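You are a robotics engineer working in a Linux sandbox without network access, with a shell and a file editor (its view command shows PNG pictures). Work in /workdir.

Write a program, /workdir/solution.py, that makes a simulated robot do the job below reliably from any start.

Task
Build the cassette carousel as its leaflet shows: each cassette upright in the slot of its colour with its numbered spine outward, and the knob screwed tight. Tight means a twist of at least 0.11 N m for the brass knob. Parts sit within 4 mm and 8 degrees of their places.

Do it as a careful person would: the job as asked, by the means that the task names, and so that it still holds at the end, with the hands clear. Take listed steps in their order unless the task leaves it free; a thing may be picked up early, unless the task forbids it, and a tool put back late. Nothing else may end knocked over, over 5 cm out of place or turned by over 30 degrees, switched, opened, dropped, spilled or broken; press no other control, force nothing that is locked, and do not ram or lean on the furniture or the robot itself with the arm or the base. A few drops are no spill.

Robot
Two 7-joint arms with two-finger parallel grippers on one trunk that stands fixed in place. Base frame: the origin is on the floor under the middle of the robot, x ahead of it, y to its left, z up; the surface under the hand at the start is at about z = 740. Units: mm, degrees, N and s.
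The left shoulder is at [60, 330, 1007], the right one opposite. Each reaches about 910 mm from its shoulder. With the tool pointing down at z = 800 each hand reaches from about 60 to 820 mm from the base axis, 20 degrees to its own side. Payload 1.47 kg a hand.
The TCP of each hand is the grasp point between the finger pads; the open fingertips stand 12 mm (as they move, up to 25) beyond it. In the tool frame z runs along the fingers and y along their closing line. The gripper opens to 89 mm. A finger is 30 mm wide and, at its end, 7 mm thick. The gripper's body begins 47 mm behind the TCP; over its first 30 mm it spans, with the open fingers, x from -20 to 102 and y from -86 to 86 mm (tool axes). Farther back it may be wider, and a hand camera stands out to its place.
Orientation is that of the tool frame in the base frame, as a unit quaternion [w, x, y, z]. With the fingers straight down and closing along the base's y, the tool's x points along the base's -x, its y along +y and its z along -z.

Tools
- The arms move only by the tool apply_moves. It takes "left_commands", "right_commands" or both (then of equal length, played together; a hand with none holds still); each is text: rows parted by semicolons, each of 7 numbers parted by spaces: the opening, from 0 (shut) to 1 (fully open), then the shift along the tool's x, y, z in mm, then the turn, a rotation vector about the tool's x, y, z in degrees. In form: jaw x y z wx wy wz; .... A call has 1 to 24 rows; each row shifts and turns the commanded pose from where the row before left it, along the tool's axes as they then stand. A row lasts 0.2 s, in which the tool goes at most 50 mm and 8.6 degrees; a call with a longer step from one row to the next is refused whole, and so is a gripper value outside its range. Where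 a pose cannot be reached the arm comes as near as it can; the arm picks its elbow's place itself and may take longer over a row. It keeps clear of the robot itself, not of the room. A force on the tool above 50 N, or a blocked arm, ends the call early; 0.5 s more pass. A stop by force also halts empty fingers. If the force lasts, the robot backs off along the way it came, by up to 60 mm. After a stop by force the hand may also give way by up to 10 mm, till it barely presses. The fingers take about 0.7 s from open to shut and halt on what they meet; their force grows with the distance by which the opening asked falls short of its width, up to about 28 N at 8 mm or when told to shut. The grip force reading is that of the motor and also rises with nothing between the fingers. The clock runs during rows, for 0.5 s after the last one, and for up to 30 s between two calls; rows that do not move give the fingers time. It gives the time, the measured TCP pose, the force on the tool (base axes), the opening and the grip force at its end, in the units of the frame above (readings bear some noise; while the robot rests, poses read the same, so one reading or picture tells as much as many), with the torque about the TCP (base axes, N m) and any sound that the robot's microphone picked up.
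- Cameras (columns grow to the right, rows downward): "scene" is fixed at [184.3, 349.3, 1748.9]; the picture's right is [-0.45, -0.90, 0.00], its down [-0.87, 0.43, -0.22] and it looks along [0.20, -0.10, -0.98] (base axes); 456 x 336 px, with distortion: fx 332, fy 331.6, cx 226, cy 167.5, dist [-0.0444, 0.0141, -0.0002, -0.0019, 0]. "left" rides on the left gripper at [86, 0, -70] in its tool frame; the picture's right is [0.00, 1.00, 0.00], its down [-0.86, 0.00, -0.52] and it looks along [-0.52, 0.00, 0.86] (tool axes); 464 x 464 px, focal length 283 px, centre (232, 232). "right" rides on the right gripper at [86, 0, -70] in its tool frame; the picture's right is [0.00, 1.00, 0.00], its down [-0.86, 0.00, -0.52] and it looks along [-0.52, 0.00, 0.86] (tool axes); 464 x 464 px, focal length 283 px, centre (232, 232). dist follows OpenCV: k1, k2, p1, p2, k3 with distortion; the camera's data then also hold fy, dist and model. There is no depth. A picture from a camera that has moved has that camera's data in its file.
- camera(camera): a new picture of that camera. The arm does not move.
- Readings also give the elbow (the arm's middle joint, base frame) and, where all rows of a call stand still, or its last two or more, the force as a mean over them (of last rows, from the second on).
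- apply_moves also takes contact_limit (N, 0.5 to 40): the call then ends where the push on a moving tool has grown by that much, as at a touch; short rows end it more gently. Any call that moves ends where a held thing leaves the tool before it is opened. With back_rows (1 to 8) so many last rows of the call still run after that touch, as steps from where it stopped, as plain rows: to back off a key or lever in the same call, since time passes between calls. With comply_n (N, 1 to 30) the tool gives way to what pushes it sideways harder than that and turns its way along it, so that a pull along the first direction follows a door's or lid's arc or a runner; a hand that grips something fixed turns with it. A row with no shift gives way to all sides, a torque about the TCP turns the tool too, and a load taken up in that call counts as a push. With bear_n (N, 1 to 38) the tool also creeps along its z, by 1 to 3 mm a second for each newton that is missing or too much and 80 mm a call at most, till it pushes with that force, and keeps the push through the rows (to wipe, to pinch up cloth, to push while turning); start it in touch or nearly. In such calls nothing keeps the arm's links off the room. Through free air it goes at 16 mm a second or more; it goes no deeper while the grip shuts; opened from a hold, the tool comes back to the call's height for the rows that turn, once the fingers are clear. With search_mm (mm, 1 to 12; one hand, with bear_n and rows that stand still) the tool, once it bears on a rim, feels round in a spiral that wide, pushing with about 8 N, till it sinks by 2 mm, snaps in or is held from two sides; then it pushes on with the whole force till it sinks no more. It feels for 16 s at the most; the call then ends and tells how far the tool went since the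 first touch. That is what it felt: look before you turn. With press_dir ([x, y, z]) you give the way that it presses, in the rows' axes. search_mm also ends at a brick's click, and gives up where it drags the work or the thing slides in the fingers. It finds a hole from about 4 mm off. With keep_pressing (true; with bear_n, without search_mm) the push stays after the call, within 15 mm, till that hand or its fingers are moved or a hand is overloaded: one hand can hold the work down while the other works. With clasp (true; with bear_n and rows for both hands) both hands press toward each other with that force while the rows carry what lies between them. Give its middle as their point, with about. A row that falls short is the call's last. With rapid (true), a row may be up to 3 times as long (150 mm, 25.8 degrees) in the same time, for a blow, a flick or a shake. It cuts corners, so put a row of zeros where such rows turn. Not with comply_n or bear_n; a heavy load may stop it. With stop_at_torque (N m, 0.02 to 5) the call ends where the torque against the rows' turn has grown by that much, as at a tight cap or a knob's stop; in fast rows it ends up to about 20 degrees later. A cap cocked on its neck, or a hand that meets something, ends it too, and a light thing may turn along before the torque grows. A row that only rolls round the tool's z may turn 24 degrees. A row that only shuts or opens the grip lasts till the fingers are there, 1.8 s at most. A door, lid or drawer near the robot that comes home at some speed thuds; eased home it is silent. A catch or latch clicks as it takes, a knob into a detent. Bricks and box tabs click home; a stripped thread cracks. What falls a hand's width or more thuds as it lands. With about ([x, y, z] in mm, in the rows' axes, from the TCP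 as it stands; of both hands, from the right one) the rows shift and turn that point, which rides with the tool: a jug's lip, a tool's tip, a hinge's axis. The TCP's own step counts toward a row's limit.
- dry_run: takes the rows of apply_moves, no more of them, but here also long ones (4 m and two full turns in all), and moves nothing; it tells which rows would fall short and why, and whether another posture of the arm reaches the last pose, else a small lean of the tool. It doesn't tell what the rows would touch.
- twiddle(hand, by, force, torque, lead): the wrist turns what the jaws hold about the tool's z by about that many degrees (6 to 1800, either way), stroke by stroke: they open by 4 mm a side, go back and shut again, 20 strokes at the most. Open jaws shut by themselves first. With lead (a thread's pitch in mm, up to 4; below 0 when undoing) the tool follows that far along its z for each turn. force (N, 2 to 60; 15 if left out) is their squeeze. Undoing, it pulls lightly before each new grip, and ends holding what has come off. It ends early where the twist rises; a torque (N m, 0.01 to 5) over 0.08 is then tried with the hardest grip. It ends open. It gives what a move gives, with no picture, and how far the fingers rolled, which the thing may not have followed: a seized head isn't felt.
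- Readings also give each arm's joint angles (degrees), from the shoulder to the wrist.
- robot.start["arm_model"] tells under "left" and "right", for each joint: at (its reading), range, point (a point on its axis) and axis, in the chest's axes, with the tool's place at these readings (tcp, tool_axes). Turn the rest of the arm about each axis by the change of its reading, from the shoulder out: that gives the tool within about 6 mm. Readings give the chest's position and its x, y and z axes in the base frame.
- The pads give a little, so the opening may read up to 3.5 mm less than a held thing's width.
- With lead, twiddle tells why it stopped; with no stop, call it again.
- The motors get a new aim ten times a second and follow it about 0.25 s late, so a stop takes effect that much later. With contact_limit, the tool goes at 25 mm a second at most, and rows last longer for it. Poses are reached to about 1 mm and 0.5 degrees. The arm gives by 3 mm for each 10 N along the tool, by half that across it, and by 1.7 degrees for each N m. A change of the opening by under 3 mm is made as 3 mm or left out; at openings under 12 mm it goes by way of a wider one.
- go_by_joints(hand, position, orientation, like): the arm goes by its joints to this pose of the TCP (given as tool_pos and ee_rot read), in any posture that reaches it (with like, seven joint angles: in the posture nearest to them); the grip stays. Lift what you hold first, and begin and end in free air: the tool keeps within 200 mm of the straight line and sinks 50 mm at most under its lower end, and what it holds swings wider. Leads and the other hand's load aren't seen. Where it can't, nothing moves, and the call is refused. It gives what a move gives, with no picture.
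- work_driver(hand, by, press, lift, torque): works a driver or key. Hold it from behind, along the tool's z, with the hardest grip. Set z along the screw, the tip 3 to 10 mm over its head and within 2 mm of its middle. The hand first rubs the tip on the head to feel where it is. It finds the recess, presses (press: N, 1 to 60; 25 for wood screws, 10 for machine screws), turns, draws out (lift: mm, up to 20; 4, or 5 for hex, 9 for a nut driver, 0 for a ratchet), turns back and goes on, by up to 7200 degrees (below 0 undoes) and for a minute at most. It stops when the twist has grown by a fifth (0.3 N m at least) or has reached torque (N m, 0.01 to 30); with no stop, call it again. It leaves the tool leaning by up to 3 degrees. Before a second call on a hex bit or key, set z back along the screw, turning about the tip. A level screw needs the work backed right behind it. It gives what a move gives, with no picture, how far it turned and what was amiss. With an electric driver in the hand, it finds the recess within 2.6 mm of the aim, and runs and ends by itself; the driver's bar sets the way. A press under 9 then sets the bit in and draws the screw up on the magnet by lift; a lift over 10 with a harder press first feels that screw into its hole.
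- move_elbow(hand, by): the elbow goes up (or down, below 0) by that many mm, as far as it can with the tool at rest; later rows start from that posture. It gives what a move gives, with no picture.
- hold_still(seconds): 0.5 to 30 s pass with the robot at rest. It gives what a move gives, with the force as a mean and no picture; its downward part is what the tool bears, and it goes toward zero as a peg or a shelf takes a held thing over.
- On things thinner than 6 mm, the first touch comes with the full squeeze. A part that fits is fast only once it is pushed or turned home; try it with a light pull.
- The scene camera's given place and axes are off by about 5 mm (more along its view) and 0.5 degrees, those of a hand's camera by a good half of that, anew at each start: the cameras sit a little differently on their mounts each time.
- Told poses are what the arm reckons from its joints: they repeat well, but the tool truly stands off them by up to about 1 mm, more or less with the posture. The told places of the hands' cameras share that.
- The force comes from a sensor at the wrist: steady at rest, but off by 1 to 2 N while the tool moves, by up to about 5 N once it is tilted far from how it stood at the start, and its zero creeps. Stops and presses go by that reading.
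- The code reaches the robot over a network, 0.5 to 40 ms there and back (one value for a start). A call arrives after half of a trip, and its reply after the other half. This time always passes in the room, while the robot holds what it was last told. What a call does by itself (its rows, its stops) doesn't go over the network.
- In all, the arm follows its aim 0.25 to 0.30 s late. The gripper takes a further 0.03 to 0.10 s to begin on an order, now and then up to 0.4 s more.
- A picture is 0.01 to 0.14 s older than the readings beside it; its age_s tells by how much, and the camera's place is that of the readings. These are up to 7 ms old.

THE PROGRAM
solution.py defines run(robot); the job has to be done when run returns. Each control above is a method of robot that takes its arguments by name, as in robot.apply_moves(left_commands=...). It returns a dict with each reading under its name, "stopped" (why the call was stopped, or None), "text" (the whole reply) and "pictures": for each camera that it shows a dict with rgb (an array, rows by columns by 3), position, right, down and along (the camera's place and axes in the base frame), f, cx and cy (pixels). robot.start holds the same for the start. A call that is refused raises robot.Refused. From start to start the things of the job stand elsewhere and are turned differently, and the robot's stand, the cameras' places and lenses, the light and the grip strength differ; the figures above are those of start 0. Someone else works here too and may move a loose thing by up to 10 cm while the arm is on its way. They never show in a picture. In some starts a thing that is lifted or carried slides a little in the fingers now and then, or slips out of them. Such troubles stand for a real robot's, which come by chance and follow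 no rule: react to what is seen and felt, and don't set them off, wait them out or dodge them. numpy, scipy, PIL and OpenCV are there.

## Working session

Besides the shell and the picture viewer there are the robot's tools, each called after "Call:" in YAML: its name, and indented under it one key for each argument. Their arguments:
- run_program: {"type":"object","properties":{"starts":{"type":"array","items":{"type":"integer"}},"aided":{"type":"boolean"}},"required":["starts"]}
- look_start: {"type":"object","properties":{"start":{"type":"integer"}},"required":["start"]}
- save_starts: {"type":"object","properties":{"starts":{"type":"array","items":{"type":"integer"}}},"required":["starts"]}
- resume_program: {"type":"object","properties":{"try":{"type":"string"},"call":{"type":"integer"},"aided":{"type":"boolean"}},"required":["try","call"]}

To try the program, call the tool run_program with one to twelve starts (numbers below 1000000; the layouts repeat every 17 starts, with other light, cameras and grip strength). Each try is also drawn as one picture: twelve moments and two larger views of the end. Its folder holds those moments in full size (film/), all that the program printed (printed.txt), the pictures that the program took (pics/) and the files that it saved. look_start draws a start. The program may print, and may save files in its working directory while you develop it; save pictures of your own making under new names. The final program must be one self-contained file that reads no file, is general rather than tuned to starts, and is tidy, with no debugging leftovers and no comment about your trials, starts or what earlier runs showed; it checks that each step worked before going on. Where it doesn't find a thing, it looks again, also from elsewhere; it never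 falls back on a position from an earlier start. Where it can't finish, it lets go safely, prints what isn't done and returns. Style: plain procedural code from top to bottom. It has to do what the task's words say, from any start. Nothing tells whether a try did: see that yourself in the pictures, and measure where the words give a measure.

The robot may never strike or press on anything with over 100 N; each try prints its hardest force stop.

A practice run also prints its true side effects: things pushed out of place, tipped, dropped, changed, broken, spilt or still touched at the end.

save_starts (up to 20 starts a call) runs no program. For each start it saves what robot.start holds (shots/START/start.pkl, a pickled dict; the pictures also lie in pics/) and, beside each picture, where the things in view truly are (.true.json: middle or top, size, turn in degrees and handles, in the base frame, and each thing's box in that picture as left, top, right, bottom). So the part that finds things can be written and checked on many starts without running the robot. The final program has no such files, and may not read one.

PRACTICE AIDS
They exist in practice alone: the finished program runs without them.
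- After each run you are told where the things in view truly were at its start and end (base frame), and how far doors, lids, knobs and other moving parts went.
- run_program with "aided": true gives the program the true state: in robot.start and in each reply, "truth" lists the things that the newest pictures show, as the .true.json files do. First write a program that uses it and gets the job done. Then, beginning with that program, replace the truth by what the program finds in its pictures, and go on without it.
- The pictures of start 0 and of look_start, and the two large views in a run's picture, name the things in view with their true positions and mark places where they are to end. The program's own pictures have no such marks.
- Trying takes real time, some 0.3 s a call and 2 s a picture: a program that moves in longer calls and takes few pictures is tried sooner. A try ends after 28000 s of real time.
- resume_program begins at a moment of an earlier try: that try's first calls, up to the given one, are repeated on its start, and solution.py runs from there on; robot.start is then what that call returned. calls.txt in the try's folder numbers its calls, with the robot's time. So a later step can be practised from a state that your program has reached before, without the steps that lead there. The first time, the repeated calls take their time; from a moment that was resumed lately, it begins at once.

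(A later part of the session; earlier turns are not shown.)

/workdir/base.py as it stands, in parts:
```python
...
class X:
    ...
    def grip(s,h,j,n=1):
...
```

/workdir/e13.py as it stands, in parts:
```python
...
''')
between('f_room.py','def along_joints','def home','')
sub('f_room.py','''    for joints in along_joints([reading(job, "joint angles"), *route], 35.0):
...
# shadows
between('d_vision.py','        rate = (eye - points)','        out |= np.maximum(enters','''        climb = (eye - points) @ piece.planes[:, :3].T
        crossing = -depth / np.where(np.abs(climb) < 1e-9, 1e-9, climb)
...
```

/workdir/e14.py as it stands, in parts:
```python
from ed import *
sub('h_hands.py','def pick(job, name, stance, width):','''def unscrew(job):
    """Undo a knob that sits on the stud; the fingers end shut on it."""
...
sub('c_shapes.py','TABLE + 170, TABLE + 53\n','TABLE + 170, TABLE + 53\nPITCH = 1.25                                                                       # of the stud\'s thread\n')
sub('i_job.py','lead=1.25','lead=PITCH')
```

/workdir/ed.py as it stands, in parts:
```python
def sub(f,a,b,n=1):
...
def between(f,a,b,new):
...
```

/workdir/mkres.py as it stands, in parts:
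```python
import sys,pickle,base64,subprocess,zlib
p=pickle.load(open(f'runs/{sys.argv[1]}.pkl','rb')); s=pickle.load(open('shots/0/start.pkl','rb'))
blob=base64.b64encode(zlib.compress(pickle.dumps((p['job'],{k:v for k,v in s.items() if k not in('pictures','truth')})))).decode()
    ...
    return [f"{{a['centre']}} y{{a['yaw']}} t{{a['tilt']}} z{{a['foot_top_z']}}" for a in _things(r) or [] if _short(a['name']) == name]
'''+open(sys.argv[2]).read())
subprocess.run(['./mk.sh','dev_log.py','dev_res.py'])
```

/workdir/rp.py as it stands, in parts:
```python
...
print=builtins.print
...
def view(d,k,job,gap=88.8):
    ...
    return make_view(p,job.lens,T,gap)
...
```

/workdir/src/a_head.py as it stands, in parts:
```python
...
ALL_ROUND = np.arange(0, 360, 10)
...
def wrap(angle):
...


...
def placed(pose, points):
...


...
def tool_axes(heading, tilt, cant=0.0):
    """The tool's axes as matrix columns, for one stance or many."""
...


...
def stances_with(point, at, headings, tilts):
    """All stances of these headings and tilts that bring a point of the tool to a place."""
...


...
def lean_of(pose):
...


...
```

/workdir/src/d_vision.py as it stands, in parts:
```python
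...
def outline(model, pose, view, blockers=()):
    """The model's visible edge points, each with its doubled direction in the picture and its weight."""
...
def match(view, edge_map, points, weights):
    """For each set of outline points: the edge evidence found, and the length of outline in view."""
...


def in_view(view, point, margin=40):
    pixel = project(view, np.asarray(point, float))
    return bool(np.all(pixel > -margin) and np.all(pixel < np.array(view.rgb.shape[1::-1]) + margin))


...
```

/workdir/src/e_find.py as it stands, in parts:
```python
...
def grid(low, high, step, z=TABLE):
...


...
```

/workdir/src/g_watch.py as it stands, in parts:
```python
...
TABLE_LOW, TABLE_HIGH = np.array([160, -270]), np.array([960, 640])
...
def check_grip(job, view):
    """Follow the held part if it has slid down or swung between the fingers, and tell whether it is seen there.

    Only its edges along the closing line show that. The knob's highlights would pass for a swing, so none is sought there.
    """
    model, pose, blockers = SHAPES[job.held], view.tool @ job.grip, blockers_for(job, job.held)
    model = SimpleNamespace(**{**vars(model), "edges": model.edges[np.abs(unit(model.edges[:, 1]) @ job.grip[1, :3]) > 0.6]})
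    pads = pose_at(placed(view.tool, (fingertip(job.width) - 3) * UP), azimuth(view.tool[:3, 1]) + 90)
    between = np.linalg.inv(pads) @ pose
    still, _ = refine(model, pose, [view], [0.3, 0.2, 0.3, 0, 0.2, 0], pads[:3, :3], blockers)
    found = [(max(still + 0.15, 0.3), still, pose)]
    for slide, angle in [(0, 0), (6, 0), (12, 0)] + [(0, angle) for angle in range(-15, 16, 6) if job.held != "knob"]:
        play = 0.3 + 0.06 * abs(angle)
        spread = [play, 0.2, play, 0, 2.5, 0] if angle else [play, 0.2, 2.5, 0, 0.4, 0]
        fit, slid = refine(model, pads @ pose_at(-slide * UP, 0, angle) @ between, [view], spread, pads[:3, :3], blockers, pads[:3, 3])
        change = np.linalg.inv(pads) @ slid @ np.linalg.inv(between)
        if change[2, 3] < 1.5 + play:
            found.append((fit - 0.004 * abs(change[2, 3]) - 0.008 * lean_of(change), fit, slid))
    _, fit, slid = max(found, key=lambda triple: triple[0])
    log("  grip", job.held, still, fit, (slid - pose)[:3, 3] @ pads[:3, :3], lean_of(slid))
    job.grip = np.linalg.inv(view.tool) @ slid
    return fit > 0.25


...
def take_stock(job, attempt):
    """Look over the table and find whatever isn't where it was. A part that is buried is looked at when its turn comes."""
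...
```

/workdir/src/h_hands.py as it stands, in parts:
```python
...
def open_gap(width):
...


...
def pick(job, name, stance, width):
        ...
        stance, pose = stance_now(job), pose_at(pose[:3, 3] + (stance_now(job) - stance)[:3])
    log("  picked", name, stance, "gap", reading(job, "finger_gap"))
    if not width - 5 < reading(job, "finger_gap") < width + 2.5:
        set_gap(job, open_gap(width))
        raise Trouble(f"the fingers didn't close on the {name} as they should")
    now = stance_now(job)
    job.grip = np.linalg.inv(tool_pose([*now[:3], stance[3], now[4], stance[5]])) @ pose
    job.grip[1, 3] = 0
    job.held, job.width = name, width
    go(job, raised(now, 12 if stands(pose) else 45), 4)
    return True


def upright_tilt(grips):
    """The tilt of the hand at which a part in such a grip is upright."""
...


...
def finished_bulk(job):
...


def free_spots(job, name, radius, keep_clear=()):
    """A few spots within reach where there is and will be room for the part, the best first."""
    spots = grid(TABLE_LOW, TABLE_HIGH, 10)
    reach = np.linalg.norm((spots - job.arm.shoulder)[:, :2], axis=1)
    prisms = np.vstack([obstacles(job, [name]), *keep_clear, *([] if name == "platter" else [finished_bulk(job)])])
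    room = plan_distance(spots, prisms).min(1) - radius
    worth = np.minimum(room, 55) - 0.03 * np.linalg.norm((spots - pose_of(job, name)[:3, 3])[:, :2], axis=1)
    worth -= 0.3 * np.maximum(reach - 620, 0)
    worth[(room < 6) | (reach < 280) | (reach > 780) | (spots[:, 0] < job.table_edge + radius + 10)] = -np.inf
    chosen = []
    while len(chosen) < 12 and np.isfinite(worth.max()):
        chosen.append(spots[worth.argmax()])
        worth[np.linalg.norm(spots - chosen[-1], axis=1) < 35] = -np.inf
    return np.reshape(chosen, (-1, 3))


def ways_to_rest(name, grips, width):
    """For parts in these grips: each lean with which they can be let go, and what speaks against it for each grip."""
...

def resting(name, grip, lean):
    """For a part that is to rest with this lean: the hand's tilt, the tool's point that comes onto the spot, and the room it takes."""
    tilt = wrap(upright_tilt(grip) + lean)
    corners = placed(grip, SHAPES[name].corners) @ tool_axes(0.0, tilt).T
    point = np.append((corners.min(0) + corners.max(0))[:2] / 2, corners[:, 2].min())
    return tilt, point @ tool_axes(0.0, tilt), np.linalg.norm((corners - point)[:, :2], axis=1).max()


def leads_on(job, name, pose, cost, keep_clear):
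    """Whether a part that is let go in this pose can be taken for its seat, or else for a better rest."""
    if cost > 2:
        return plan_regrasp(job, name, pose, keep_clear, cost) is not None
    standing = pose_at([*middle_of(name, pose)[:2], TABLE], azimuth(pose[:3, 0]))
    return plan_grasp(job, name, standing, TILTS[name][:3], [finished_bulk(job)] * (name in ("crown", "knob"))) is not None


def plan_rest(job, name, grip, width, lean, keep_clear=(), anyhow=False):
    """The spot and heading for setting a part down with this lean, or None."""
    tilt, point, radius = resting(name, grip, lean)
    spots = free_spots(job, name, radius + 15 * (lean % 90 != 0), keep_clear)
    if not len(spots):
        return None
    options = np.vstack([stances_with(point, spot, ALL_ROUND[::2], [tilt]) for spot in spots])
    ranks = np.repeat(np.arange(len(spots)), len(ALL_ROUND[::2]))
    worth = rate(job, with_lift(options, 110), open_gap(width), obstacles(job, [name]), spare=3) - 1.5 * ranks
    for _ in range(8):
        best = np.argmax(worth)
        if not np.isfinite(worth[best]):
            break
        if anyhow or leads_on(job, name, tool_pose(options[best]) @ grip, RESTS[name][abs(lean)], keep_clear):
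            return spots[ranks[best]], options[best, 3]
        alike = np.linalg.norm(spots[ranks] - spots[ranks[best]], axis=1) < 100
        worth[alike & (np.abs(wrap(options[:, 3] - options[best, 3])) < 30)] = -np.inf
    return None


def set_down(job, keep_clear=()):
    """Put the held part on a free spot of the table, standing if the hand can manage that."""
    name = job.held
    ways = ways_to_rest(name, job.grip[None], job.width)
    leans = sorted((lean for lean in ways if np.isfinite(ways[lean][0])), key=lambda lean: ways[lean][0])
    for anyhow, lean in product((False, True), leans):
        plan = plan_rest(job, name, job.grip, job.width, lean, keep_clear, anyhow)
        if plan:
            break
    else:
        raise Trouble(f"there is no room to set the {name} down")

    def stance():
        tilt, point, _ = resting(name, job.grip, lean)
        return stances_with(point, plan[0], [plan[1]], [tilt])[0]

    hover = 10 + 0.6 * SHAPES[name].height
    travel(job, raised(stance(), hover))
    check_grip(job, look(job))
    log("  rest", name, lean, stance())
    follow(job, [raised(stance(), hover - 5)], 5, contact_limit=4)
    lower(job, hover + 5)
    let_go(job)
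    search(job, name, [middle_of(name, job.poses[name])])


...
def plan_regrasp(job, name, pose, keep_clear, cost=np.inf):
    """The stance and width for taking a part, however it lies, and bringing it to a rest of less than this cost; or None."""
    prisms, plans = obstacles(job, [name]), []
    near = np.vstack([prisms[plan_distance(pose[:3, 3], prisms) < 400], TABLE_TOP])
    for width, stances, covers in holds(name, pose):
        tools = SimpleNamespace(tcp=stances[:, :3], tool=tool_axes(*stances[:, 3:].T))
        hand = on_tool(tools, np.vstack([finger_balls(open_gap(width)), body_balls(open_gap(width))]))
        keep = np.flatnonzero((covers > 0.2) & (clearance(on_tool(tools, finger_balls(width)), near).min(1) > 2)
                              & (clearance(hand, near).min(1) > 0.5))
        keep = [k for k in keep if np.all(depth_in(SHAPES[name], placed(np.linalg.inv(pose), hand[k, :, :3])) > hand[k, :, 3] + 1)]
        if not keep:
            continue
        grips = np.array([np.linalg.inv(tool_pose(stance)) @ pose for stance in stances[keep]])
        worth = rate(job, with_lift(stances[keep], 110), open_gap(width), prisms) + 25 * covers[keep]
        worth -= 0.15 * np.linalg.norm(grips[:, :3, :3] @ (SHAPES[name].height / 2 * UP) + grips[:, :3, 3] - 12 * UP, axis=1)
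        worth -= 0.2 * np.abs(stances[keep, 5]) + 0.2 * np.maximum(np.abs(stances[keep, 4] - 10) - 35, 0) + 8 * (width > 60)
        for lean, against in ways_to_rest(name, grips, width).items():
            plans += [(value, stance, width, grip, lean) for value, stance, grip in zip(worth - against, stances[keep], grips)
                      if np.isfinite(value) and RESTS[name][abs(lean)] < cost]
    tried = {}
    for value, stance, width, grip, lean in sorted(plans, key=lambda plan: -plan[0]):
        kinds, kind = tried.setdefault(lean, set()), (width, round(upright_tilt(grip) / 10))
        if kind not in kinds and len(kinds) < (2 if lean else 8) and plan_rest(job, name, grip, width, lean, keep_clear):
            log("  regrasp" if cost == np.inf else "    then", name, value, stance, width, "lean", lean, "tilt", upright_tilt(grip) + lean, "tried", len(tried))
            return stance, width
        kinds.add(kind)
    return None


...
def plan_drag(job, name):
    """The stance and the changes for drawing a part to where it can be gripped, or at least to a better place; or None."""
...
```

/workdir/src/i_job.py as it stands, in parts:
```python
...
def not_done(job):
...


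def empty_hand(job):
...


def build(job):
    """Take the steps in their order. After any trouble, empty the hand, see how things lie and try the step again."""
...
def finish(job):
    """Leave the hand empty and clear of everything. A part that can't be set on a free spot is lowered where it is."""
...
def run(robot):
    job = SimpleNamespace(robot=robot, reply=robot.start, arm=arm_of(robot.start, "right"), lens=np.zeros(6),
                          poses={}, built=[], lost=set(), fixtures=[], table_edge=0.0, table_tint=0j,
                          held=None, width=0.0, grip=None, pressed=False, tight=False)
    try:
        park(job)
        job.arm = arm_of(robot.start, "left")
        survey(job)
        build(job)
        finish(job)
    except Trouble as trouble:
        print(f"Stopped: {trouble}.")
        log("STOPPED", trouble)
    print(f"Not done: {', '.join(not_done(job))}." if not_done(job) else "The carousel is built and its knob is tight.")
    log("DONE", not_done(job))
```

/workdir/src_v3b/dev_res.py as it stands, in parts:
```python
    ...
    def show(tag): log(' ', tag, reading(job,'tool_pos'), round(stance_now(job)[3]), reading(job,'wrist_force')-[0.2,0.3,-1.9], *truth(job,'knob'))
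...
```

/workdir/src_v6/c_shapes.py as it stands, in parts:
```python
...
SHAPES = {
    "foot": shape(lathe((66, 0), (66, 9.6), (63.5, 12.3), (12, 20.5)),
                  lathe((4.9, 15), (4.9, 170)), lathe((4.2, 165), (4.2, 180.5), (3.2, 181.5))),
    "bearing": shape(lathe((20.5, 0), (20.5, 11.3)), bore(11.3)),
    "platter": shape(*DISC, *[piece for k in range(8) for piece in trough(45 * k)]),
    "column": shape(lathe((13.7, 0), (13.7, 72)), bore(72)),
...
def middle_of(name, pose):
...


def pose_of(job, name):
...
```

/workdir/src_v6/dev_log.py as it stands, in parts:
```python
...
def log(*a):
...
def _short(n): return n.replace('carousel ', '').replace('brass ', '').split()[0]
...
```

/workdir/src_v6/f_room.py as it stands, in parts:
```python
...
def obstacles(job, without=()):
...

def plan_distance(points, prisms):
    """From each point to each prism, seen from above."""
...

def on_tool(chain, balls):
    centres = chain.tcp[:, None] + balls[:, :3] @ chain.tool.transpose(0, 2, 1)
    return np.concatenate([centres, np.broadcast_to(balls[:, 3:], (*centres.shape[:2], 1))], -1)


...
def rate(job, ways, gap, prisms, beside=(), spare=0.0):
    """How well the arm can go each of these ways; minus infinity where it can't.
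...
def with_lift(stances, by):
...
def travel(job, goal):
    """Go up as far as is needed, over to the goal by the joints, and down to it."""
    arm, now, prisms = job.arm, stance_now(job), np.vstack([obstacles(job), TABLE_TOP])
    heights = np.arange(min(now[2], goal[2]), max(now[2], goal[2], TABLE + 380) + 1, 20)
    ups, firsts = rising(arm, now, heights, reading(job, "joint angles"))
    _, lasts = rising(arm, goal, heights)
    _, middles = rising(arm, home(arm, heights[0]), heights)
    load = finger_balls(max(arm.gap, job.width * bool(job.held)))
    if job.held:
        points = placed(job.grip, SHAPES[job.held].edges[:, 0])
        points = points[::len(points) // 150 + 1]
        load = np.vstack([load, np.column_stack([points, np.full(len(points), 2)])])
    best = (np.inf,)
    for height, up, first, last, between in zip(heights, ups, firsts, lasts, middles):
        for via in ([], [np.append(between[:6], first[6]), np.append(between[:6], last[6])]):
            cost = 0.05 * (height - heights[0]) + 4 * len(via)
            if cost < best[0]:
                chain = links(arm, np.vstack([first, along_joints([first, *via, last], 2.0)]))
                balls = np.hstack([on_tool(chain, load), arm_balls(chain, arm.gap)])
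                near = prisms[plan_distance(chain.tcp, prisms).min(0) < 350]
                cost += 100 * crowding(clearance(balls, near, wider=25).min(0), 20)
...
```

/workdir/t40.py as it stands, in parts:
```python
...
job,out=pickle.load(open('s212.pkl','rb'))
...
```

```bash
cd /workdir && grep -n "free_spots\|resting(" src/*.py && python3 - <<'E'
from ed import *
between('h_hands.py','def free_spots(','    worth = np.minimum(room, 55)','''def taken_up(job, name, keep_clear):
    """Where on the table there is or will be no room for the part."""
    return np.vstack([obstacles(job, [name]), *keep_clear, *([] if name == "platter" else [finished_bulk(job)])])


def free_spots(job, name, radius, keep_clear=()):
    """A few spots within reach that have this much room round them, the best first."""
    spots = grid(TABLE_LOW, TABLE_HIGH, 10)
    reach = np.linalg.norm((spots - job.arm.shoulder)[:, :2], axis=1)
    room = plan_distance(spots, taken_up(job, name, keep_clear)).min(1) - radius
''')
between('h_hands.py','def resting(','def leads_on(','''def resting(name, grip, lean):
    """For a part that is to rest with this lean: the hand's tilt, the tool's point that comes onto the spot, and the part's half width."""
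    tilt = wrap(upright_tilt(grip) + lean)
    corners = placed(grip, SHAPES[name].corners) @ tool_axes(0.0, tilt).T
    point = np.append((corners.min(0) + corners.max(0))[:2] / 2, corners[:, 2].min())
    return tilt, point @ tool_axes(0.0, tilt), np.ptp(corners[:, :2], axis=0).min() / 2


''')
between('h_hands.py','''    tilt, point, radius = resting(name, grip, lean)
    spots = free''','''    for _ in range(8):
        best = np.argmax(worth)''','''    tilt, point, radius = resting(name, grip, lean)
    margin = 15 * (lean % 90 != 0)
    spots = free_spots(job, name, radius + margin, keep_clear)
    if not len(spots):
        return None
    options = np.vstack([stances_with(point, spot, ALL_ROUND[::2], [tilt]) for spot in spots])
    ranks = np.repeat(np.arange(len(spots)), len(ALL_ROUND[::2]))
    worth = rate(job, with_lift(options, 110), open_gap(width), obstacles(job, [name]), spare=3) - 1.5 * ranks
    load = on_tool(tools_at(options), load_balls(name, grip))
    room = np.minimum(plan_distance(load, taken_up(job, name, keep_clear)).min(2), load[..., 0] - job.table_edge)
    worth[room.min(1) < 5 + margin] = -np.inf
''')
sub('h_hands.py','''        tools = SimpleNamespace(tcp=stances[:, :3], tool=tool_axes(*stances[:, 3:].T))
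''','''        tools = tools_at(stances)
''')
sub('f_room.py','''def on_tool(chain, balls):''','''def load_balls(name, grip):
    """Small balls along the edges of a part in this grip."""
    points = placed(grip, SHAPES[name].edges[::len(SHAPES[name].edges) // 150 + 1, 0])
    return np.column_stack([points, np.full(len(points), 2)])


def tools_at(stances):
    return SimpleNamespace(tcp=stances[:, :3], tool=tool_axes(*stances[:, 3:].T))


def on_tool(chain, balls):''')
sub('f_room.py','''        points = placed(job.grip, SHAPES[job.held].edges[:, 0])
        points = points[::len(points) // 150 + 1]
        load = np.vstack([load, np.column_stack([points, np.full(len(points), 2)])])
''','''        load = np.vstack([load, load_balls(job.held, job.grip)])
''')
E
./mk.sh dev_log.py; OMP_NUM_THREADS=1 python3 t40.py | tail -30;  OMP_NUM_THREADS=1 python3 t39.py; cat mock.py
```

```text
src/g_watch.py:96:    job.table_tint = tint_at(views, free_spots(job, "knob", 20)).mean()
src/h_hands.py:131:def free_spots(job, name, radius, keep_clear=()):
src/h_hands.py:163:def resting(name, grip, lean):
src/h_hands.py:181:    tilt, point, radius = resting(name, grip, lean)
src/h_hands.py:182:    spots = free_spots(job, name, radius + 15 * (lean % 90 != 0), keep_clear)
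src/h_hands.py:212:        tilt, point, _ = resting(name, job.grip, lean)
     leads [540. 400. 794.] -131 -10 0 True
   rest 69 0 70 70 12 (array([540., 400., 740.]), np.float64(80.0))
    then purple -15.11 [522.28 367.09 764.4  100.   -20.    -0.  ] 69 lean 0 tilt 70.0 tried 1
   leads [520. 380. 748.] 100 10 6 True
 rest 69 -90 120 30 12 (array([520., 380., 740.]), np.float64(100.0))
  regrasp purple -50.64 [ 8.5791e+02  3.9641e+02  7.6595e+02 -4.0000e+00  3.0000e+01  3.4000e-01] 69 lean -90 tilt 30.16 tried 1
(array([ 8.57908483e+02,  3.96412314e+02,  7.65951878e+02, -3.99904889e+00,
        3.00000000e+01,  3.36396675e-01]), 69)
[839. 390. 748.] 105 drag [827. 428. 784. 340.  30.   0.] 0.8
[869. 407. 748.] 175 grasp [826. 411. 764. 175. -20.   0.] 69 0.3

[839. 321. 748.] 100 drag [831. 360. 784. 320.  30.   0.] 1.8
[874. 382. 748.] 135 drag [872. 382. 784.   0.  30.   0.] 0.8
[856. 412. 748.] 170 grasp [831. 416. 766. 170. -30.   1.] 69 0.3

[901. 427. 748.] 101 drag [899. 390. 783.   0.  45.   0.] 5.9
[883. 397. 748.] 66 drag [866. 362. 784.   0.  30.   0.] 1.6
[866. 427. 748.] 31 grasp [850. 418. 765.  31.  30.   0.] 69 0.7

[885. 454. 748.] 102 drag [884. 416. 783.   0.  45.   0.] 4.7
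[850. 393. 748.] 67 drag [848. 392. 784.  40.  30.   0.] 1.4
[880. 411. 748.] 32 grasp [864. 401. 767.  32.  30.   0.] 69 0.7

[830. 419. 748.] 97 drag [829. 417. 784.  60.  30.   0.] 1.1
[865. 419. 748.] 27 grasp [849. 411. 767.  27.  30.   1.] 69 0.8

[831. 351. 748.] 91 drag [829. 391. 784. 320.  30.   0.] 0.7
[891. 386. 748.] 161 grasp [890. 387. 769. -19.  50.   0.] 69 0.3

import sys,pickle,numpy as np,time,os
import solution as S
from ds import short,tpose
L=pickle.load(open('lay.pkl','rb')); OUT=[]
S.log=lambda *a: OUT.append(' '.join(str(np.round(v,1)) if isinstance(v,(np.ndarray,float,np.floating)) else str(v) for v in a))
S.trace=lambda *a:None
class Robot:
    class Refused(Exception): pass
    def __init__(s,k):
        s.start=pickle.load(open(f'shots/{k}/start.pkl','rb')); s.r=dict(s.start); s.arms={h:S.arm_of(s.start,h) for h in('left','right')}; s.n=0; s.r['stopped']=None; s.r['text']='rose to the torque'
    def put(s,h,T,q):
        x,y,z,w=S.Rotation.from_matrix(T[:3,:3]).as_quat(); s.r[h+'_tool_pos']=T[:3,3].copy(); s.r[h+'_ee_rot']=[w,x,y,z]; s.r[h+'_joint angles']=q; s.n+=1; s.r['time']=s.n; return dict(s.r)
    def job(s,h): return S.SimpleNamespace(reply=s.r,arm=s.arms[h])
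    def apply_moves(s,left_commands=None,right_commands=None,**k):
        h='left' if left_commands else 'right'; T=S.measured_pose(s.job(h))
        for row in (left_commands or right_commands).split(';'):
            v=np.array(row.split(),float); assert np.linalg.norm(v[1:4])<=50 and np.linalg.norm(v[4:])<=8.6,v
            D=np.eye(4); D[:3,3]=v[1:4]; D[:3,:3]=S.Rotation.from_rotvec(v[4:],degrees=True).as_matrix(); T=T@D
        s.r[h+'_finger_gap']=max(v[0]*89,s.width if v[0]==0 else 0); q=np.array(s.r[h+'_joint angles'],float)
        s.put(h,T,q); st=S.stance_now(s.job(h)); q,room=S.postures(s.arms[h],st[None],q[None])
        if room[0]<-6 and h=='left': OUT.append(f'WARN reach {np.round(st)} {np.round(q[0])} {room[0]:.0f}')
        return s.put(h,T,q[0])
    def go_by_joints(s,hand,position,orientation,like):
        T=np.eye(4); T[:3,3]=position; w,x,y,z=orientation; T[:3,:3]=S.Rotation.from_quat([x,y,z,w]).as_matrix(); return s.put(hand,T,np.array(like))
    def twiddle(s,**k): return {**s.r,'stopped':'rose to the torque','fingers rolled':20}
def layout(k,seed):
    d={short(n):a for n,a in L[k].items()}; P={n:tpose(d[n]) for n in S.ORDER if n in d}
    for n,(a,dx,dy) in dict(orange=('teal',0,46),purple=('teal',0,92),green=('teal',0,138),yellow=('teal',104,0),blue=('teal',104,46),red=('teal',104,92)).items(): P[n]=S.pose_at([dx,dy,0])@P[a]
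    rack=S.pose_at(np.mean([P[c][:3,3] for c in S.SLOTS],0)*[1,1,0]+[0,0,740])
    lf={0:(610,151,-3),7:(646,121,2),8:(923,66,3)}.get(k,(rack[0,3]+205,P['foot'][1,3]-10,0))
    return P,rack,S.pose_at([lf[0],lf[1],740],lf[2])
def run(k,seed=0):
    R=Robot(k); OUT.clear()
    def survey(job):
        R.j=job; P,rack,leaf=layout(k,seed); R.edge=rack[0,3]-235; job.poses=P; job.fixtures=S.fixtures(leaf,rack,P['platter'],job.arm.shoulder); job.table_edge=rack[0,3]-234
        if 0<seed<10:
            g=np.random.default_rng(seed*100+k); n=g.choice(['foot','platter','bearing','column','crown','knob'])
            for _ in range(200):
                p=S.pose_at(S.level(g.uniform(0,360))*g.uniform(50,100))@P[n]
                if S.plan_distance(p[:3,3],S.obstacles(job,[n])).min()>S.SHAPES[n].radius+5 and p[0,3]>rack[0,3]-235+S.SHAPES[n].radius*.5: P[n]=p; OUT.append(f'MOVED {n} {np.round(p[:2,3])}'); break
            P['platter']=P['platter']@S.pose_at([0,0,0],g.uniform(0,360))
        st=np.array([450,130,1040,-30,0.,0]); S.swing(job,S.postures(job.arm,st[None])[0])
    S.survey=survey
    S.look=lambda job:S.SimpleNamespace(tool=S.measured_pose(job))
    def rel(job,name): return True,S.look(job)
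    pk=getattr(S,'_pk',S.pick); S._pk=pk
    def pick(job,name,stance,width): R.width=width; return pk(job,name,stance,width)
    S.pick=pick; S.inspect=lambda job:S.look_at(job,job.poses['foot'][:3,3]+130*S.UP,290,(-110,0,110),tilt=10); S.take_stock=lambda job,k:None
    def search(job,name,spots):
        job.lost.discard(name); p=job.poses[name]; S.set_gap(job,89); OUT.append(f'VIEWS {len(S.look_at(job,spots[0],270,(-120,0,120),tilt=0))}')
        if name in S.EITHER_WAY_UP and S.lean_of(p)>90: p=p@S.pose_at(S.SHAPES[name].height*S.UP,0,180)
        if S.lean_of(p)<(75 if name in('crown','bearing') else 15): p=S.pose_at([*S.middle_of(name,p)[:2],740],S.azimuth(p[:3,0]))
        job.poses[name]=S.pose_at([0,0,740-S.placed(p,S.SHAPES[name].corners)[:,2].min()])@p
    S.search=search
    dg=getattr(S,'_dg',S.drag); S._dg=dg
    def drag(job,name):
        way=S.plan_drag(job,name); W=S.drags(job,name); dg(job,name)
        st=S.placed(S.tool_pose(way[0]),[-12,0,S.fingertip(0)]); en=S.placed(S.tool_pose(way[1]),[-12,0,S.fingertip(0)])
        job.poses[name]=min(W,key=lambda w:np.linalg.norm(w[0]-st)+np.linalg.norm(w[1]-en))[2]; OUT.append(f'WARN dragged {name}')
    S.drag=drag
    fp=getattr(S,'_fp',S.fit_part); S._fp=fp
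    def fit_part(job,name):
        if name in R.drops:
            R.drops.remove(name); g=R.g; m=S.SHAPES[name]
            for _ in range(300):
                if name in S.SLOTS: o=[S.pose_at([0,0,0],0,0,90),S.pose_at([0,0,0],0,0,90),S.pose_at([0,0,0],0,90),S.pose_at([0,0,0],0,180)][g.integers(4)]
                else: o=S.pose_at([0,0,0],0,g.choice(dict(column=[90],knob=[74,90,180],crown=[180],bearing=[90])[name]))
                p=S.pose_at([0,0,0],g.uniform(0,360))@o@S.pose_at(-m.height/2*S.UP); c=S.placed(p,m.corners)
                p=S.pose_at([*(job.poses[name][:2,3]+g.normal(0,90,2)),740-c[:,2].min()])@p; c=S.placed(p,m.edges[:,0])
                if S.plan_distance(c,S.obstacles(job,[name])).min()>0 and (seed<20 or S.plan_regrasp(job,name,p,())) and p[0,3]>R.edge+25: break
            job.poses[name]=p; OUT.append(f'DROP {name} {np.round(S.middle_of(name,p))} {S.lean_of(p):.0f}')
        fp(job,name)
    S.fit_part=fit_part; R.g=np.random.default_rng(seed*100+k); R.drops=list(R.g.choice(S.SLOTS,2,replace=False))+[R.g.choice(['column','column','knob','knob','crown','bearing'])] if seed>=10 else []
    S.relocate=rel; S.refine=lambda m,p,*a,**k:(1.,p); S.check_grip=lambda *a:True; S.blockers_for=lambda *a:[]
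    def sink(job,seat,entry): S.shift(job,[0,0,seat-S.pose_of(job,job.held)[2,3]],20); OUT.append(f'SEAT {job.held} {np.round(S.stance_now(job))}'); return seat,np.zeros(2)
    def press(job,point,bottom): b=max(bottom,772); S.shift(job,[0,0,b-S.placed(S.measured_pose(job),point)[2]],20); return b
    S.sink=sink; S.thread_takes=lambda job:OUT.append(f"WARN J7 {S.reading(job,chr(106)+chr(111)+chr(105)+chr(110)+chr(116)+chr(32)+chr(97)+chr(110)+chr(103)+chr(108)+chr(101)+chr(115))[6]:.0f}") or True; S.press_down=press; R.width=0
    tp=getattr(S,'_tp',S.turn_platter); S._tp=tp
    def turn(job,a): OUT.append(f'TURN {a:.0f}'); tp(job,a)
    S.turn_platter=turn
    so=sys.stdout; sys.stdout=open(os.devnull,'w'); t=time.time()
    try: S._run(R)
    finally: sys.stdout=so
    least=[float(l.split()[-1]) for l in OUT if 'least' in l]
    print(k,seed,'calls',R.n,f'{time.time()-t:.0f}s','least',min(least,default=0),'via',sum('via 2' in l for l in OUT),list(dict.fromkeys(l for l in OUT if l.startswith(('WARN','STOP','MOVED','TROUBLE'))))[:3],OUT[-1][:22],'turns',[l[5:] for l in OUT if l.startswith('TURN')],
      're',' '.join(l.split()[1][:3]+':'+l.split('[')[1].split(']')[0].split()[4].rstrip('.')+'>'+l.split()[-3]+'/'+l.split()[-5] for l in OUT if 'regrasp' in l)[:170],flush=True)
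    return R.j
def top(job,label=''):
    import cv2
    im=np.full((480,420,3),255,np.uint8); ys,xs=np.mgrid[:480,:420]; P=np.dstack([1000-2*xs*1.0,0*xs,0*xs]); P[...,0]=120+2*xs; P[...,1]=660-2*ys
    pr=S.obstacles(job); pr=pr[np.argsort(pr[:,6])]
    for p in pr:
        m=S.plan_distance(P,p[None])[...,0]<0; im[m]=np.clip(220-(p[6]-740)*1.1,40,220)
    r=np.hypot(P[...,0]-60,P[...,1]-330); im[(abs(r-620)<1)|(abs(r-780)<1)]=(0,160,0)
    im[(P[...,0]<job.table_edge)&((xs+ys)%8==0)]=(255,200,150)
    for n in job.poses:
        if n not in job.built and (S.lean_of(job.poses[n])>3 or n in job.lost):
            c=S.placed(job.poses[n],S.SHAPES[n].corners); px=lambda c:np.int32(np.c_[(c[:,0]-120)/2,(660-c[:,1])/2])
            cv2.polylines(im,[cv2.convexHull(px(c))],True,(0,0,255),2); t=px(S.placed(job.poses[n],[[0,0,S.SHAPES[n].height]]))[0]; cv2.circle(im,tuple(map(int,t)),4,(255,0,0),-1)
    cv2.putText(im,label,(5,470),0,.6,(0,0,200),2); return im
def sheet(ims,n=4,f='v/m.png'):
    import cv2
    ims=ims+[ims[0]*0]*(-len(ims)%n); cv2.imwrite(f,np.vstack([np.hstack(ims[i:i+n]) for i in range(0,len(ims),n)]))
if __name__=='__main__':
    seed=int(sys.argv[1])
    bad=[]
    for k in map(int,sys.argv[2:]) if len(sys.argv)>2 else range(17):
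        j=run(k,seed)
        if S.not_done(j): bad.append(top(j,f'{k} {S.not_done(j)[0]}'))
    if bad: sheet(bad[:12],f=f'v/bad{seed}.png')
    if len(sys.argv)==3: open('v/mock.txt','w').write('\n'.join(OUT))
```

```bash
cd /workdir && python3 - <<'E'
from ed import *
between('h_hands.py','''    room = plan_distance(spots, taken_up(job, name, keep_clear)).min(1) - radius''','''    chosen = []''','''    room, inboard = plan_distance(spots, taken_up(job, name, keep_clear)).min(1), spots[:, 0] - job.table_edge
    worth = np.minimum(room, 55 + SHAPES[name].radius) - 0.03 * np.linalg.norm((spots - pose_of(job, name)[:3, 3])[:, :2], axis=1)
    worth -= 0.3 * np.maximum(reach - 620, 0) + 1.5 * np.maximum(50 - inboard, 0)
    worth[(room < radius + 6) | (reach < 280) | (reach > 780) | (inboard < radius + 10)] = -np.inf
''')
sub('d_vision.py','''def in_view(view, point''','''def shown(model, pose, view, blockers):
    """How much of the model's outline the picture can show."""
    points, weights = outline(model, pose, view, blockers)
    return match(view, view.sharp, points[None], weights)[1, 0]


def in_view(view, point''')
sub('g_watch.py','''        if change[2, 3] < 1.5 + play:''','''        if change[2, 3] < 1.5 + play and shown(model, slid, view, blockers) > 0.5 * shown(model, pose, view, blockers):''')
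s=open('mock.py').read()
a=s.index("        way=S.plan_drag"); b=s.index("    S.drag=drag")
s=s[:a]+"        pl=S.plan_drag(job,name); was=job.poses[name]; dg(job,name); job.poses[name]=pl[1][-1]@was; OUT.append(f'WARN dragged {name}')\n"+s[b:]
open('mock.py','w').write(s)
E
./mk.sh dev_log.py; cat > t41.py <<'E'
from rp import *
job,v=pickle.load(open('s217.pkl','rb')); p0=v.tool@job.grip
rf=S.refine
def spy(*a,**k):
    f,p=rf(*a,**k); print(round(f,2),np.round(p[:3,3]-p0[:3,3],1),round(lean_of(p),1),round(shown(a[0],a[1],v,[])),round(shown(a[0],p,v,[]))); return f,p
S.refine=spy
check_grip(job,v)
E
OMP_NUM_THREADS=1 python3 t41.py; ls runs | sed 's/_.*//' | uniq -c | tail -20 | tr '\n' ' '; du -sh runs; df -h . | tail -1
```

```text
0.71 [ 0.2 -0.2  0.7] 0.6 2028 2015
0.79 [-0.3 -0.   1.4] 0.3 2028 2010
0.79 [-0.3 -0.1  1.4] 0.3 2124 2009
0.29 [  0.1   0.1 -11.1] 0.8 2207 2189
1.11 [-10.1  -3.9   5.9] 17.8 1987 555
0.5 [-5.  -1.9  0.8] 7.6 1916 1909
0.78 [-0.4 -0.1  1.1] 0.0 1995 2012
0.79 [-0.4 -0.   1.1] 0.1 2045 2012
0.79 [-0.4 -0.1  1.3] 0.3 2085 2009
0.44 [5.  1.8 0.3] 6.9 2209 2069
  grip platter 0.71 0.71 [0. 0. 0.] 0.72
      1 025       3 026      10 027       2 028       4 029       8 030       6 031       1 032       1 033       1 034       1 035       6 036       6 037       6 038       6 039       8 040      12 041      12 042       1 043       1 044 4.6G	runs
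/dev/vda        252G  6.2G   75G   8% /
```

```bash
cd /workdir && cat > t42.py <<'E'
import builtins
from t35 import *
print=builtins.print
S.log=lambda *a:None
rf=S.refine; rec=[]
def spy(*a,**k):
    f,p=rf(*a,**k); rec.append((a[0],a[5],p)); return f,p
S.refine=spy; sh=S.shown; S.shown=lambda *a:1.0
n=0
for f in sorted(glob.glob(sys.argv[1])):
    p=pickle.load(open(f,'rb'))
    if not p['job']['held']: continue
    p,job,v=load(f); rec.clear(); p0=v.tool@job.grip; n+=1
    ok=check_grip(job,v); p1=v.tool@job.grip
    if not np.allclose(p0,p1) or not ok:
        m,b,_=rec[0]; t=[a for a in p['truth'] or [] if S._short(a['name'])==job.held]
        print(f[5:],job.held,ok,'ratio',round(sh(m,p1,v,b)/max(sh(m,p0,v,b),1),2),'lean',round(lean_of(p0),1),round(lean_of(p1),1),t and t[0]['tilt'],'err',t and [round(np.linalg.norm(middle_of(job.held,q)-t[0]['centre'])) for q in (p0,p1)],flush=True)
print(n)
E
(OMP_NUM_THREADS=1 python3 t42.py 'runs/04[01]_*/p[0-9]*.pkl' > v/a.txt &  OMP_NUM_THREADS=1 python3 t42.py 'runs/03[0678]_*/p[0-9]*.pkl' > v/b.txt; wait); cat v/a.txt v/b.txt
```

```text
040_start103/p043.pkl green True ratio 1.11 lean 0.0 0.6 0 err [4, 0]
040_start103/p049.pkl orange True ratio 0.97 lean 0.2 0.2 0 err [3, 1]
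040_start103/p050.pkl orange True ratio 1.09 lean 0.1 0.2 0 err [6, 1]
040_start103/p057.pkl pink True ratio 0.95 lean 0.1 1.1 1 err [6, 1]
040_start103/p072.pkl teal True ratio 1.07 lean 0.4 0.4 1 err [8, 1]
040_start103/p080.pkl knob True ratio 0.98 lean 0.2 0.2 5 err [1, 1]
040_start41/p016.pkl platter True ratio 1.01 lean 0.1 2.6 3 err [0, 2]
040_start42/p046.pkl platter True ratio 0.99 lean 0.3 0.3 1 err [1, 2]
040_start42/p094.pkl red True ratio 0.96 lean 0.2 0.6 1 err [5, 1]
040_start42/p111.pkl pink True ratio 0.97 lean 0.2 0.2 0 err [3, 1]
040_start42/p112.pkl pink True ratio 1.09 lean 0.4 0.4 0 err [5, 1]
040_start42/p117.pkl purple True ratio 0.99 lean 0.2 0.7 0 err [1, 1]
040_start42/p121.pkl blue True ratio 0.97 lean 0.3 0.9 1 err [5, 1]
040_start43/p033.pkl orange True ratio 1.06 lean 0.1 0.2 1 err [9, 1]
040_start43/p071.pkl purple True ratio 1.08 lean 0.2 0.3 0 err [6, 1]
040_start43/p081.pkl teal True ratio 0.98 lean 0.3 0.4 0 err [4, 1]
040_start44/p010.pkl bearing True ratio 0.99 lean 0.1 1.5 0 err [1, 1]
040_start45/p044.pkl blue True ratio 1.04 lean 0.3 0.5 0 err [12, 1]
040_start45/p049.pkl teal True ratio 1.05 lean 0.1 0.3 0 err [10, 1]
040_start46/p017.pkl bearing True ratio 0.99 lean 0.2 2.1 0 err [1, 1]
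040_start46/p058.pkl teal True ratio 1.08 lean 0.3 0.2 0 err [6, 1]
041_start49/p031.pkl yellow True ratio 1.04 lean 0.3 0.3 1 err [12, 0]
041_start50/p028.pkl platter True ratio 1.0 lean 0.5 0.6 0 err [1, 2]
041_start51/p010.pkl knob True ratio 0.98 lean 0.2 0.2 0 err [0, 2]
041_start51/p015.pkl bearing True ratio 0.99 lean 0.5 1.7 0 err [2, 0]
041_start53/p023.pkl green True ratio 1.08 lean 0.4 0.7 1 err [5, 2]
041_start53/p042.pkl blue True ratio 0.99 lean 0.1 0.3 0 err [1, 2]
041_start53/p044.pkl teal True ratio 1.02 lean 0.1 0.1 0 err [16, 1]
041_start54/p017.pkl bearing True ratio 0.99 lean 0.3 2.4 0 err [0, 1]
041_start55/p020.pkl platter True ratio 0.99 lean 0.3 0.8 1 err [0, 2]
041_start55/p027.pkl yellow True ratio 1.11 lean 0.1 0.2 0 err [3, 0]
041_start55/p030.pkl orange True ratio 1.08 lean 0.4 0.3 0 err [7, 1]
041_start56/p023.pkl platter True ratio 1.03 lean 0.0 1.0 1 err [7, 3]
041_start56/p074.pkl blue True ratio 0.98 lean 0.3 0.9 0 err [1, 3]
041_start57/p025.pkl yellow True ratio 0.97 lean 0.1 0.1 0 err [4, 1]
041_start57/p071.pkl teal True ratio 0.97 lean 0.2 0.2 0 err [3, 1]
041_start58/p010.pkl bearing True ratio 0.99 lean 0.1 3.1 0 err [1, 1]
041_start58/p024.pkl yellow True ratio 1.09 lean 0.1 0.5 0 err [4, 1]
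460
030_start1/p070.pkl red True ratio 0.97 lean 0.3 0.6 1 err [3, 1]
030_start10/p040.pkl blue True ratio 0.97 lean 0.3 12.6 13 err [6, 1]
030_start12/p047.pkl green True ratio 1.06 lean 0.3 0.8 1 err [10, 2]
030_start12/p063.pkl pink True ratio 0.96 lean 0.2 1.0 1 err [5, 0]
030_start12/p071.pkl blue True ratio 0.96 lean 0.0 1.1 1 err [7, 1]
030_start13/p021.pkl platter True ratio 0.99 lean 0.4 1.4 1 err [1, 2]
030_start13/p022.pkl platter True ratio 1.0 lean 0.4 2.5 2 err [0, 1]
030_start13/p043.pkl red True ratio 0.98 lean 0.3 0.3 0 err [3, 1]
030_start13/p048.pkl pink True ratio 0.97 lean 0.1 0.3 0 err [5, 1]
030_start13/p051.pkl purple True ratio 1.08 lean 0.2 0.2 1 err [6, 1]
030_start13/p056.pkl blue True ratio 0.98 lean 0.6 0.7 0 err [4, 1]
030_start2/p030.pkl pink True ratio 0.98 lean 0.4 0.5 0 err [3, 1]
030_start4/p015.pkl bearing True ratio 0.98 lean 0.1 1.2 0 err [1, 1]
030_start4/p046.pkl red True ratio 0.97 lean 0.6 1.2 1 err [4, 1]
030_start4/p048.pkl pink True ratio 0.98 lean 0.1 0.3 0 err [3, 1]
030_start4/p063.pkl purple True ratio 1.08 lean 0.3 0.4 0 err [7, 0]
030_start5/p020.pkl green True ratio 0.98 lean 0.4 0.6 0 err [3, 1]
030_start5/p021.pkl green True ratio 0.98 lean 0.2 0.2 0 err [2, 1]
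030_start5/p032.pkl pink True ratio 1.08 lean 0.1 0.2 0 err [5, 2]
030_start5/p043.pkl teal True ratio 1.08 lean 0.2 0.4 0 err [7, 1]
030_start5/p044.pkl teal True ratio 0.82 lean 0.3 9.8 11 err [8, 3]
030_start5/p045.pkl teal True ratio 0.9 lean 0.1 9.8 10 err [8, 1]
036_start22/p030.pkl platter True ratio 0.99 lean 0.2 0.3 0 err [1, 3]
036_start22/p091.pkl knob True ratio 0.94 lean 0.2 0.2 10 err [9, 1]
036_start27/p040.pkl platter True ratio 1.08 lean 0.1 0.3 3 err [15, 2]
036_start27/p076.pkl orange True ratio 1.09 lean 0.4 0.5 0 err [5, 1]
036_start29/p017.pkl knob True ratio 0.98 lean 0.1 0.1 0 err [1, 3]
036_start30/p010.pkl knob True ratio 0.98 lean 0.3 0.3 0 err [2, 3]
036_start30/p025.pkl bearing True ratio 0.99 lean 0.2 1.8 0 err [2, 1]
037_start14/p046.pkl yellow True ratio 1.07 lean 0.2 0.3 1 err [8, 1]
037_start27/p058.pkl column True ratio 1.22 lean 179.8 169.8 175 err [5, 2]
037_start27/p065.pkl green True ratio 1.04 lean 0.1 0.3 0 err [11, 1]
037_start27/p158.pkl knob True ratio 0.99 lean 0.3 0.3 5 err [1, 1]
037_start30/p010.pkl knob True ratio 0.98 lean 0.0 0.1 0 err [1, 3]
037_start31/p036.pkl column True ratio 1.23 lean 179.9 177.2 1 err [0, 1]
037_start7/p010.pkl bearing True ratio 0.99 lean 0.1 3.1 0 err [1, 2]
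038_start0/p022.pkl column True ratio 1.0 lean 0.1 1.2 0 err [1, 0]
038_start11/p032.pkl green True ratio 1.0 lean 0.3 0.8 0 err [1, 2]
038_start11/p039.pkl green True ratio 1.05 lean 0.5 0.5 0 err [10, 1]
038_start11/p058.pkl yellow True ratio 0.99 lean 0.1 3.7 4 err [2, 1]
038_start11/p125.pkl purple True ratio 1.08 lean 0.1 0.1 0 err [7, 1]
038_start11/p137.pkl teal True ratio 0.98 lean 0.3 0.6 1 err [2, 1]
038_start16/p021.pkl platter True ratio 1.1 lean 0.4 0.6 0 err [13, 2]
038_start16/p061.pkl green True ratio 0.96 lean 90.0 89.5 93 err [3, 4]
038_start16/p066.pkl green True ratio 0.99 lean 0.3 4.9 4 err [5, 2]
038_start16/p073.pkl green True ratio 1.09 lean 0.1 0.1 0 err [5, 0]
038_start16/p077.pkl yellow True ratio 1.1 lean 0.1 0.3 0 err [5, 0]
038_start16/p127.pkl purple True ratio 1.1 lean 0.2 0.2 0 err [5, 0]
038_start16/p152.pkl blue True ratio 1.4 lean 90.1 108.4 90 err [1, 13]
038_start16/p215.pkl knob True ratio 0.98 lean 90.0 90.3 91 err [1, 4]
038_start16/p220.pkl knob True ratio 1.0 lean 12.1 11.7 13 err [1, 2]
038_start2/p010.pkl bearing True ratio 0.99 lean 0.5 1.8 0 err [1, 0]
038_start2/p118.pkl red True ratio 0.95 lean 0.2 0.2 0 err [8, 1]
038_start9/p015.pkl bearing True ratio 0.99 lean 0.3 1.9 0 err [0, 1]
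038_start9/p055.pkl red True ratio 0.92 lean 0.3 12.2 1 err [1, 3]
477
```

```bash
cd /workdir && python3 - <<'E'
from ed import *
sub('g_watch.py','> 0.5 * shown(','> 0.7 * shown(')
between('h_hands.py','''    """Put the held part on a free spot of the table, standing if''','''    hover = 10 + 0.6''','''    """Put the held part on a free spot of the table, standing if the hand can manage that; or else back where it was."""
    name = job.held
    ways = ways_to_rest(name, job.grip[None], job.width)
    leans = sorted((lean for lean in ways if np.isfinite(ways[lean][0])), key=lambda lean: ways[lean][0])
    plans = ((lean, plan_rest(job, name, job.grip, job.width, lean, keep_clear, anyhow)) for anyhow, lean in product((False, True), leans))
    lean, plan = next((pair for pair in plans if pair[1]), (0, None))

    def stance():
        tilt, point, _ = resting(name, job.grip, lean)
        return stances_with(point, plan[0], [plan[1]], [tilt])[0] if plan else job.taken_at

''')
sub('h_hands.py','job.held, job.width = name, width','job.held, job.width, job.taken_at = name, width, now')
sub('i_job.py','grip=None, pressed','grip=None, taken_at=None, pressed')
E
cat > mkres2.py <<'E'
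import sys,pickle,base64,subprocess,zlib
def make(state,exp):
    s=pickle.load(open('shots/0/start.pkl','rb'))
    state={k:state[k] for k in ('lens','poses','built','lost','fixtures','held','width','grip','table_tint','table_edge')}
    src=open('mkres.py').read(); src=src[src.index('blob='):].replace("p['job']","state").replace('open(sys.argv[2]).read()','exp')
    exec(src,dict(globals(),state=state,s=s,exp=exp))
E
./mk.sh dev_log.py; python3 - <<'E'
import pickle,mkres2
job,out=pickle.load(open('s212.pkl','rb')); job.poses['purple']=out[0][1]; job.lost={'purple'}
mkres2.make(vars(job),'''
def experiment(job):
    empty_hand(job); take_stock(job, 0); build(job); finish(job); log('DONE',not_done(job))
''')
E
cat lg.sh st.sh
```

```text
#!/bin/bash
# lg.sh RUN PATTERN N : the log from the first match on, without travel lines and repeated picture lines
awk -v p="$2" '$0~p{f=1} f' runs/$1/log.txt | grep -vE "^  travel|^  stock [a-z]+ [01]\.[6-9]|^  stock [a-z]+ 1|    sink|    skin" | awk '/^  pic/{k=$0; sub(/^  pic [0-9]+ call [0-9]+/,"",k); if(k==last) next; last=k} {print}' | head -${3:-40} | cut -c1-${4:-170}
#!/bin/bash
for d in /workdir/runs/$1_start*; do echo "--- $(basename $d) $(tail -1 $d/trace.txt | cut -d' ' -f1-3)"; grep -E "TROUBLE|DROP|STOPPED|seek|Traceback|Error|DONE|NOTE" $d/log.txt | grep -v released | cut -c1-200; grep -E "^  grip" $d/log.txt | awk '$4>1.25*$3+0.05 || $4<0.55' ; grep -E "relocate" $d/log.txt | awk '$3<0.65'; done
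```

Call:
resume_program:
  try: "042_start212"
  call: 523
  aided: true

```text
start 212: the program ran to its end; ended at 1530 s after 478 calls; force stops 0; side effects: none; picture: runs/045_start212/film.png
truly, at the start (base frame, mm): carousel foot middle [749.0, 114.0, 831.0], turned 159.0 degrees; brass bearing middle [537.0, 364.0, 745.0], turned 67.0 degrees; carousel platter middle [743.0, -145.0, 763.0], turned -7.0 degrees; red cassette case middle [752.0, 348.0, 798.0], turned -90.0 degrees; orange cassette case middle [648.0, 302.0, 798.0], turned -90.0 degrees; yellow cassette case middle [752.0, 256.0, 798.0], turned -90.0 degrees; green cassette case middle [648.0, 394.0, 798.0], turned -90.0 degrees; teal cassette case middle [648.0, 256.0, 798.0], turned -90.0 degrees; blue cassette case middle [752.0, 302.0, 798.0], turned -90.0 degrees; purple cassette case middle [648.0, 348.0, 798.0], turned -90.0 degrees; pink cassette case middle [752.0, 394.0, 798.0], turned -90.0 degrees; carousel column middle [542.0, 95.0, 776.0], turned -65.0 degrees; carousel crown middle [506.0, -69.0, 750.0], turned -141.0 degrees; brass knob middle [862.0, 278.0, 755.0], turned 71.0 degrees; lantern post middle [555.0, -317.0, 828.0], turned -90.0 degrees; lantern post middle [555.0, -369.0, 828.0], turned 90.0 degrees
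truly, at the end (base frame, mm): carousel platter middle [684.0, 118.0, 794.0], turned 2.0 degrees; red cassette case middle [686.0, 52.0, 831.0], turned 2.0 degrees; orange cassette case middle [732.0, 73.0, 831.0], turned 47.0 degrees; yellow cassette case middle [749.0, 119.0, 831.0], turned 92.0 degrees; green cassette case middle [730.0, 165.0, 831.0], turned 137.0 degrees; teal cassette case middle [683.0, 183.0, 831.0], turned -178.0 degrees; blue cassette case middle [636.0, 164.0, 831.0], turned -133.0 degrees; purple cassette case middle [618.0, 116.0, 831.0], turned -89.0 degrees; pink cassette case middle [638.0, 70.0, 831.0], turned -43.0 degrees; carousel crown middle [684.0, 118.0, 899.0], turned -91.0 degrees; brass knob middle [685.0, 118.0, 925.0], turned 142.0 degrees; lantern post middle [555.0, -473.0, 828.0], turned -90.0 degrees; lantern post middle [555.0, -421.0, 828.0], turned 0.0 degrees; brass post cap middle [525.0, -575.0, 753.0], turned 90.0 degrees; lantern post middle [555.0, -369.0, 828.0], turned 90.0 degrees
```

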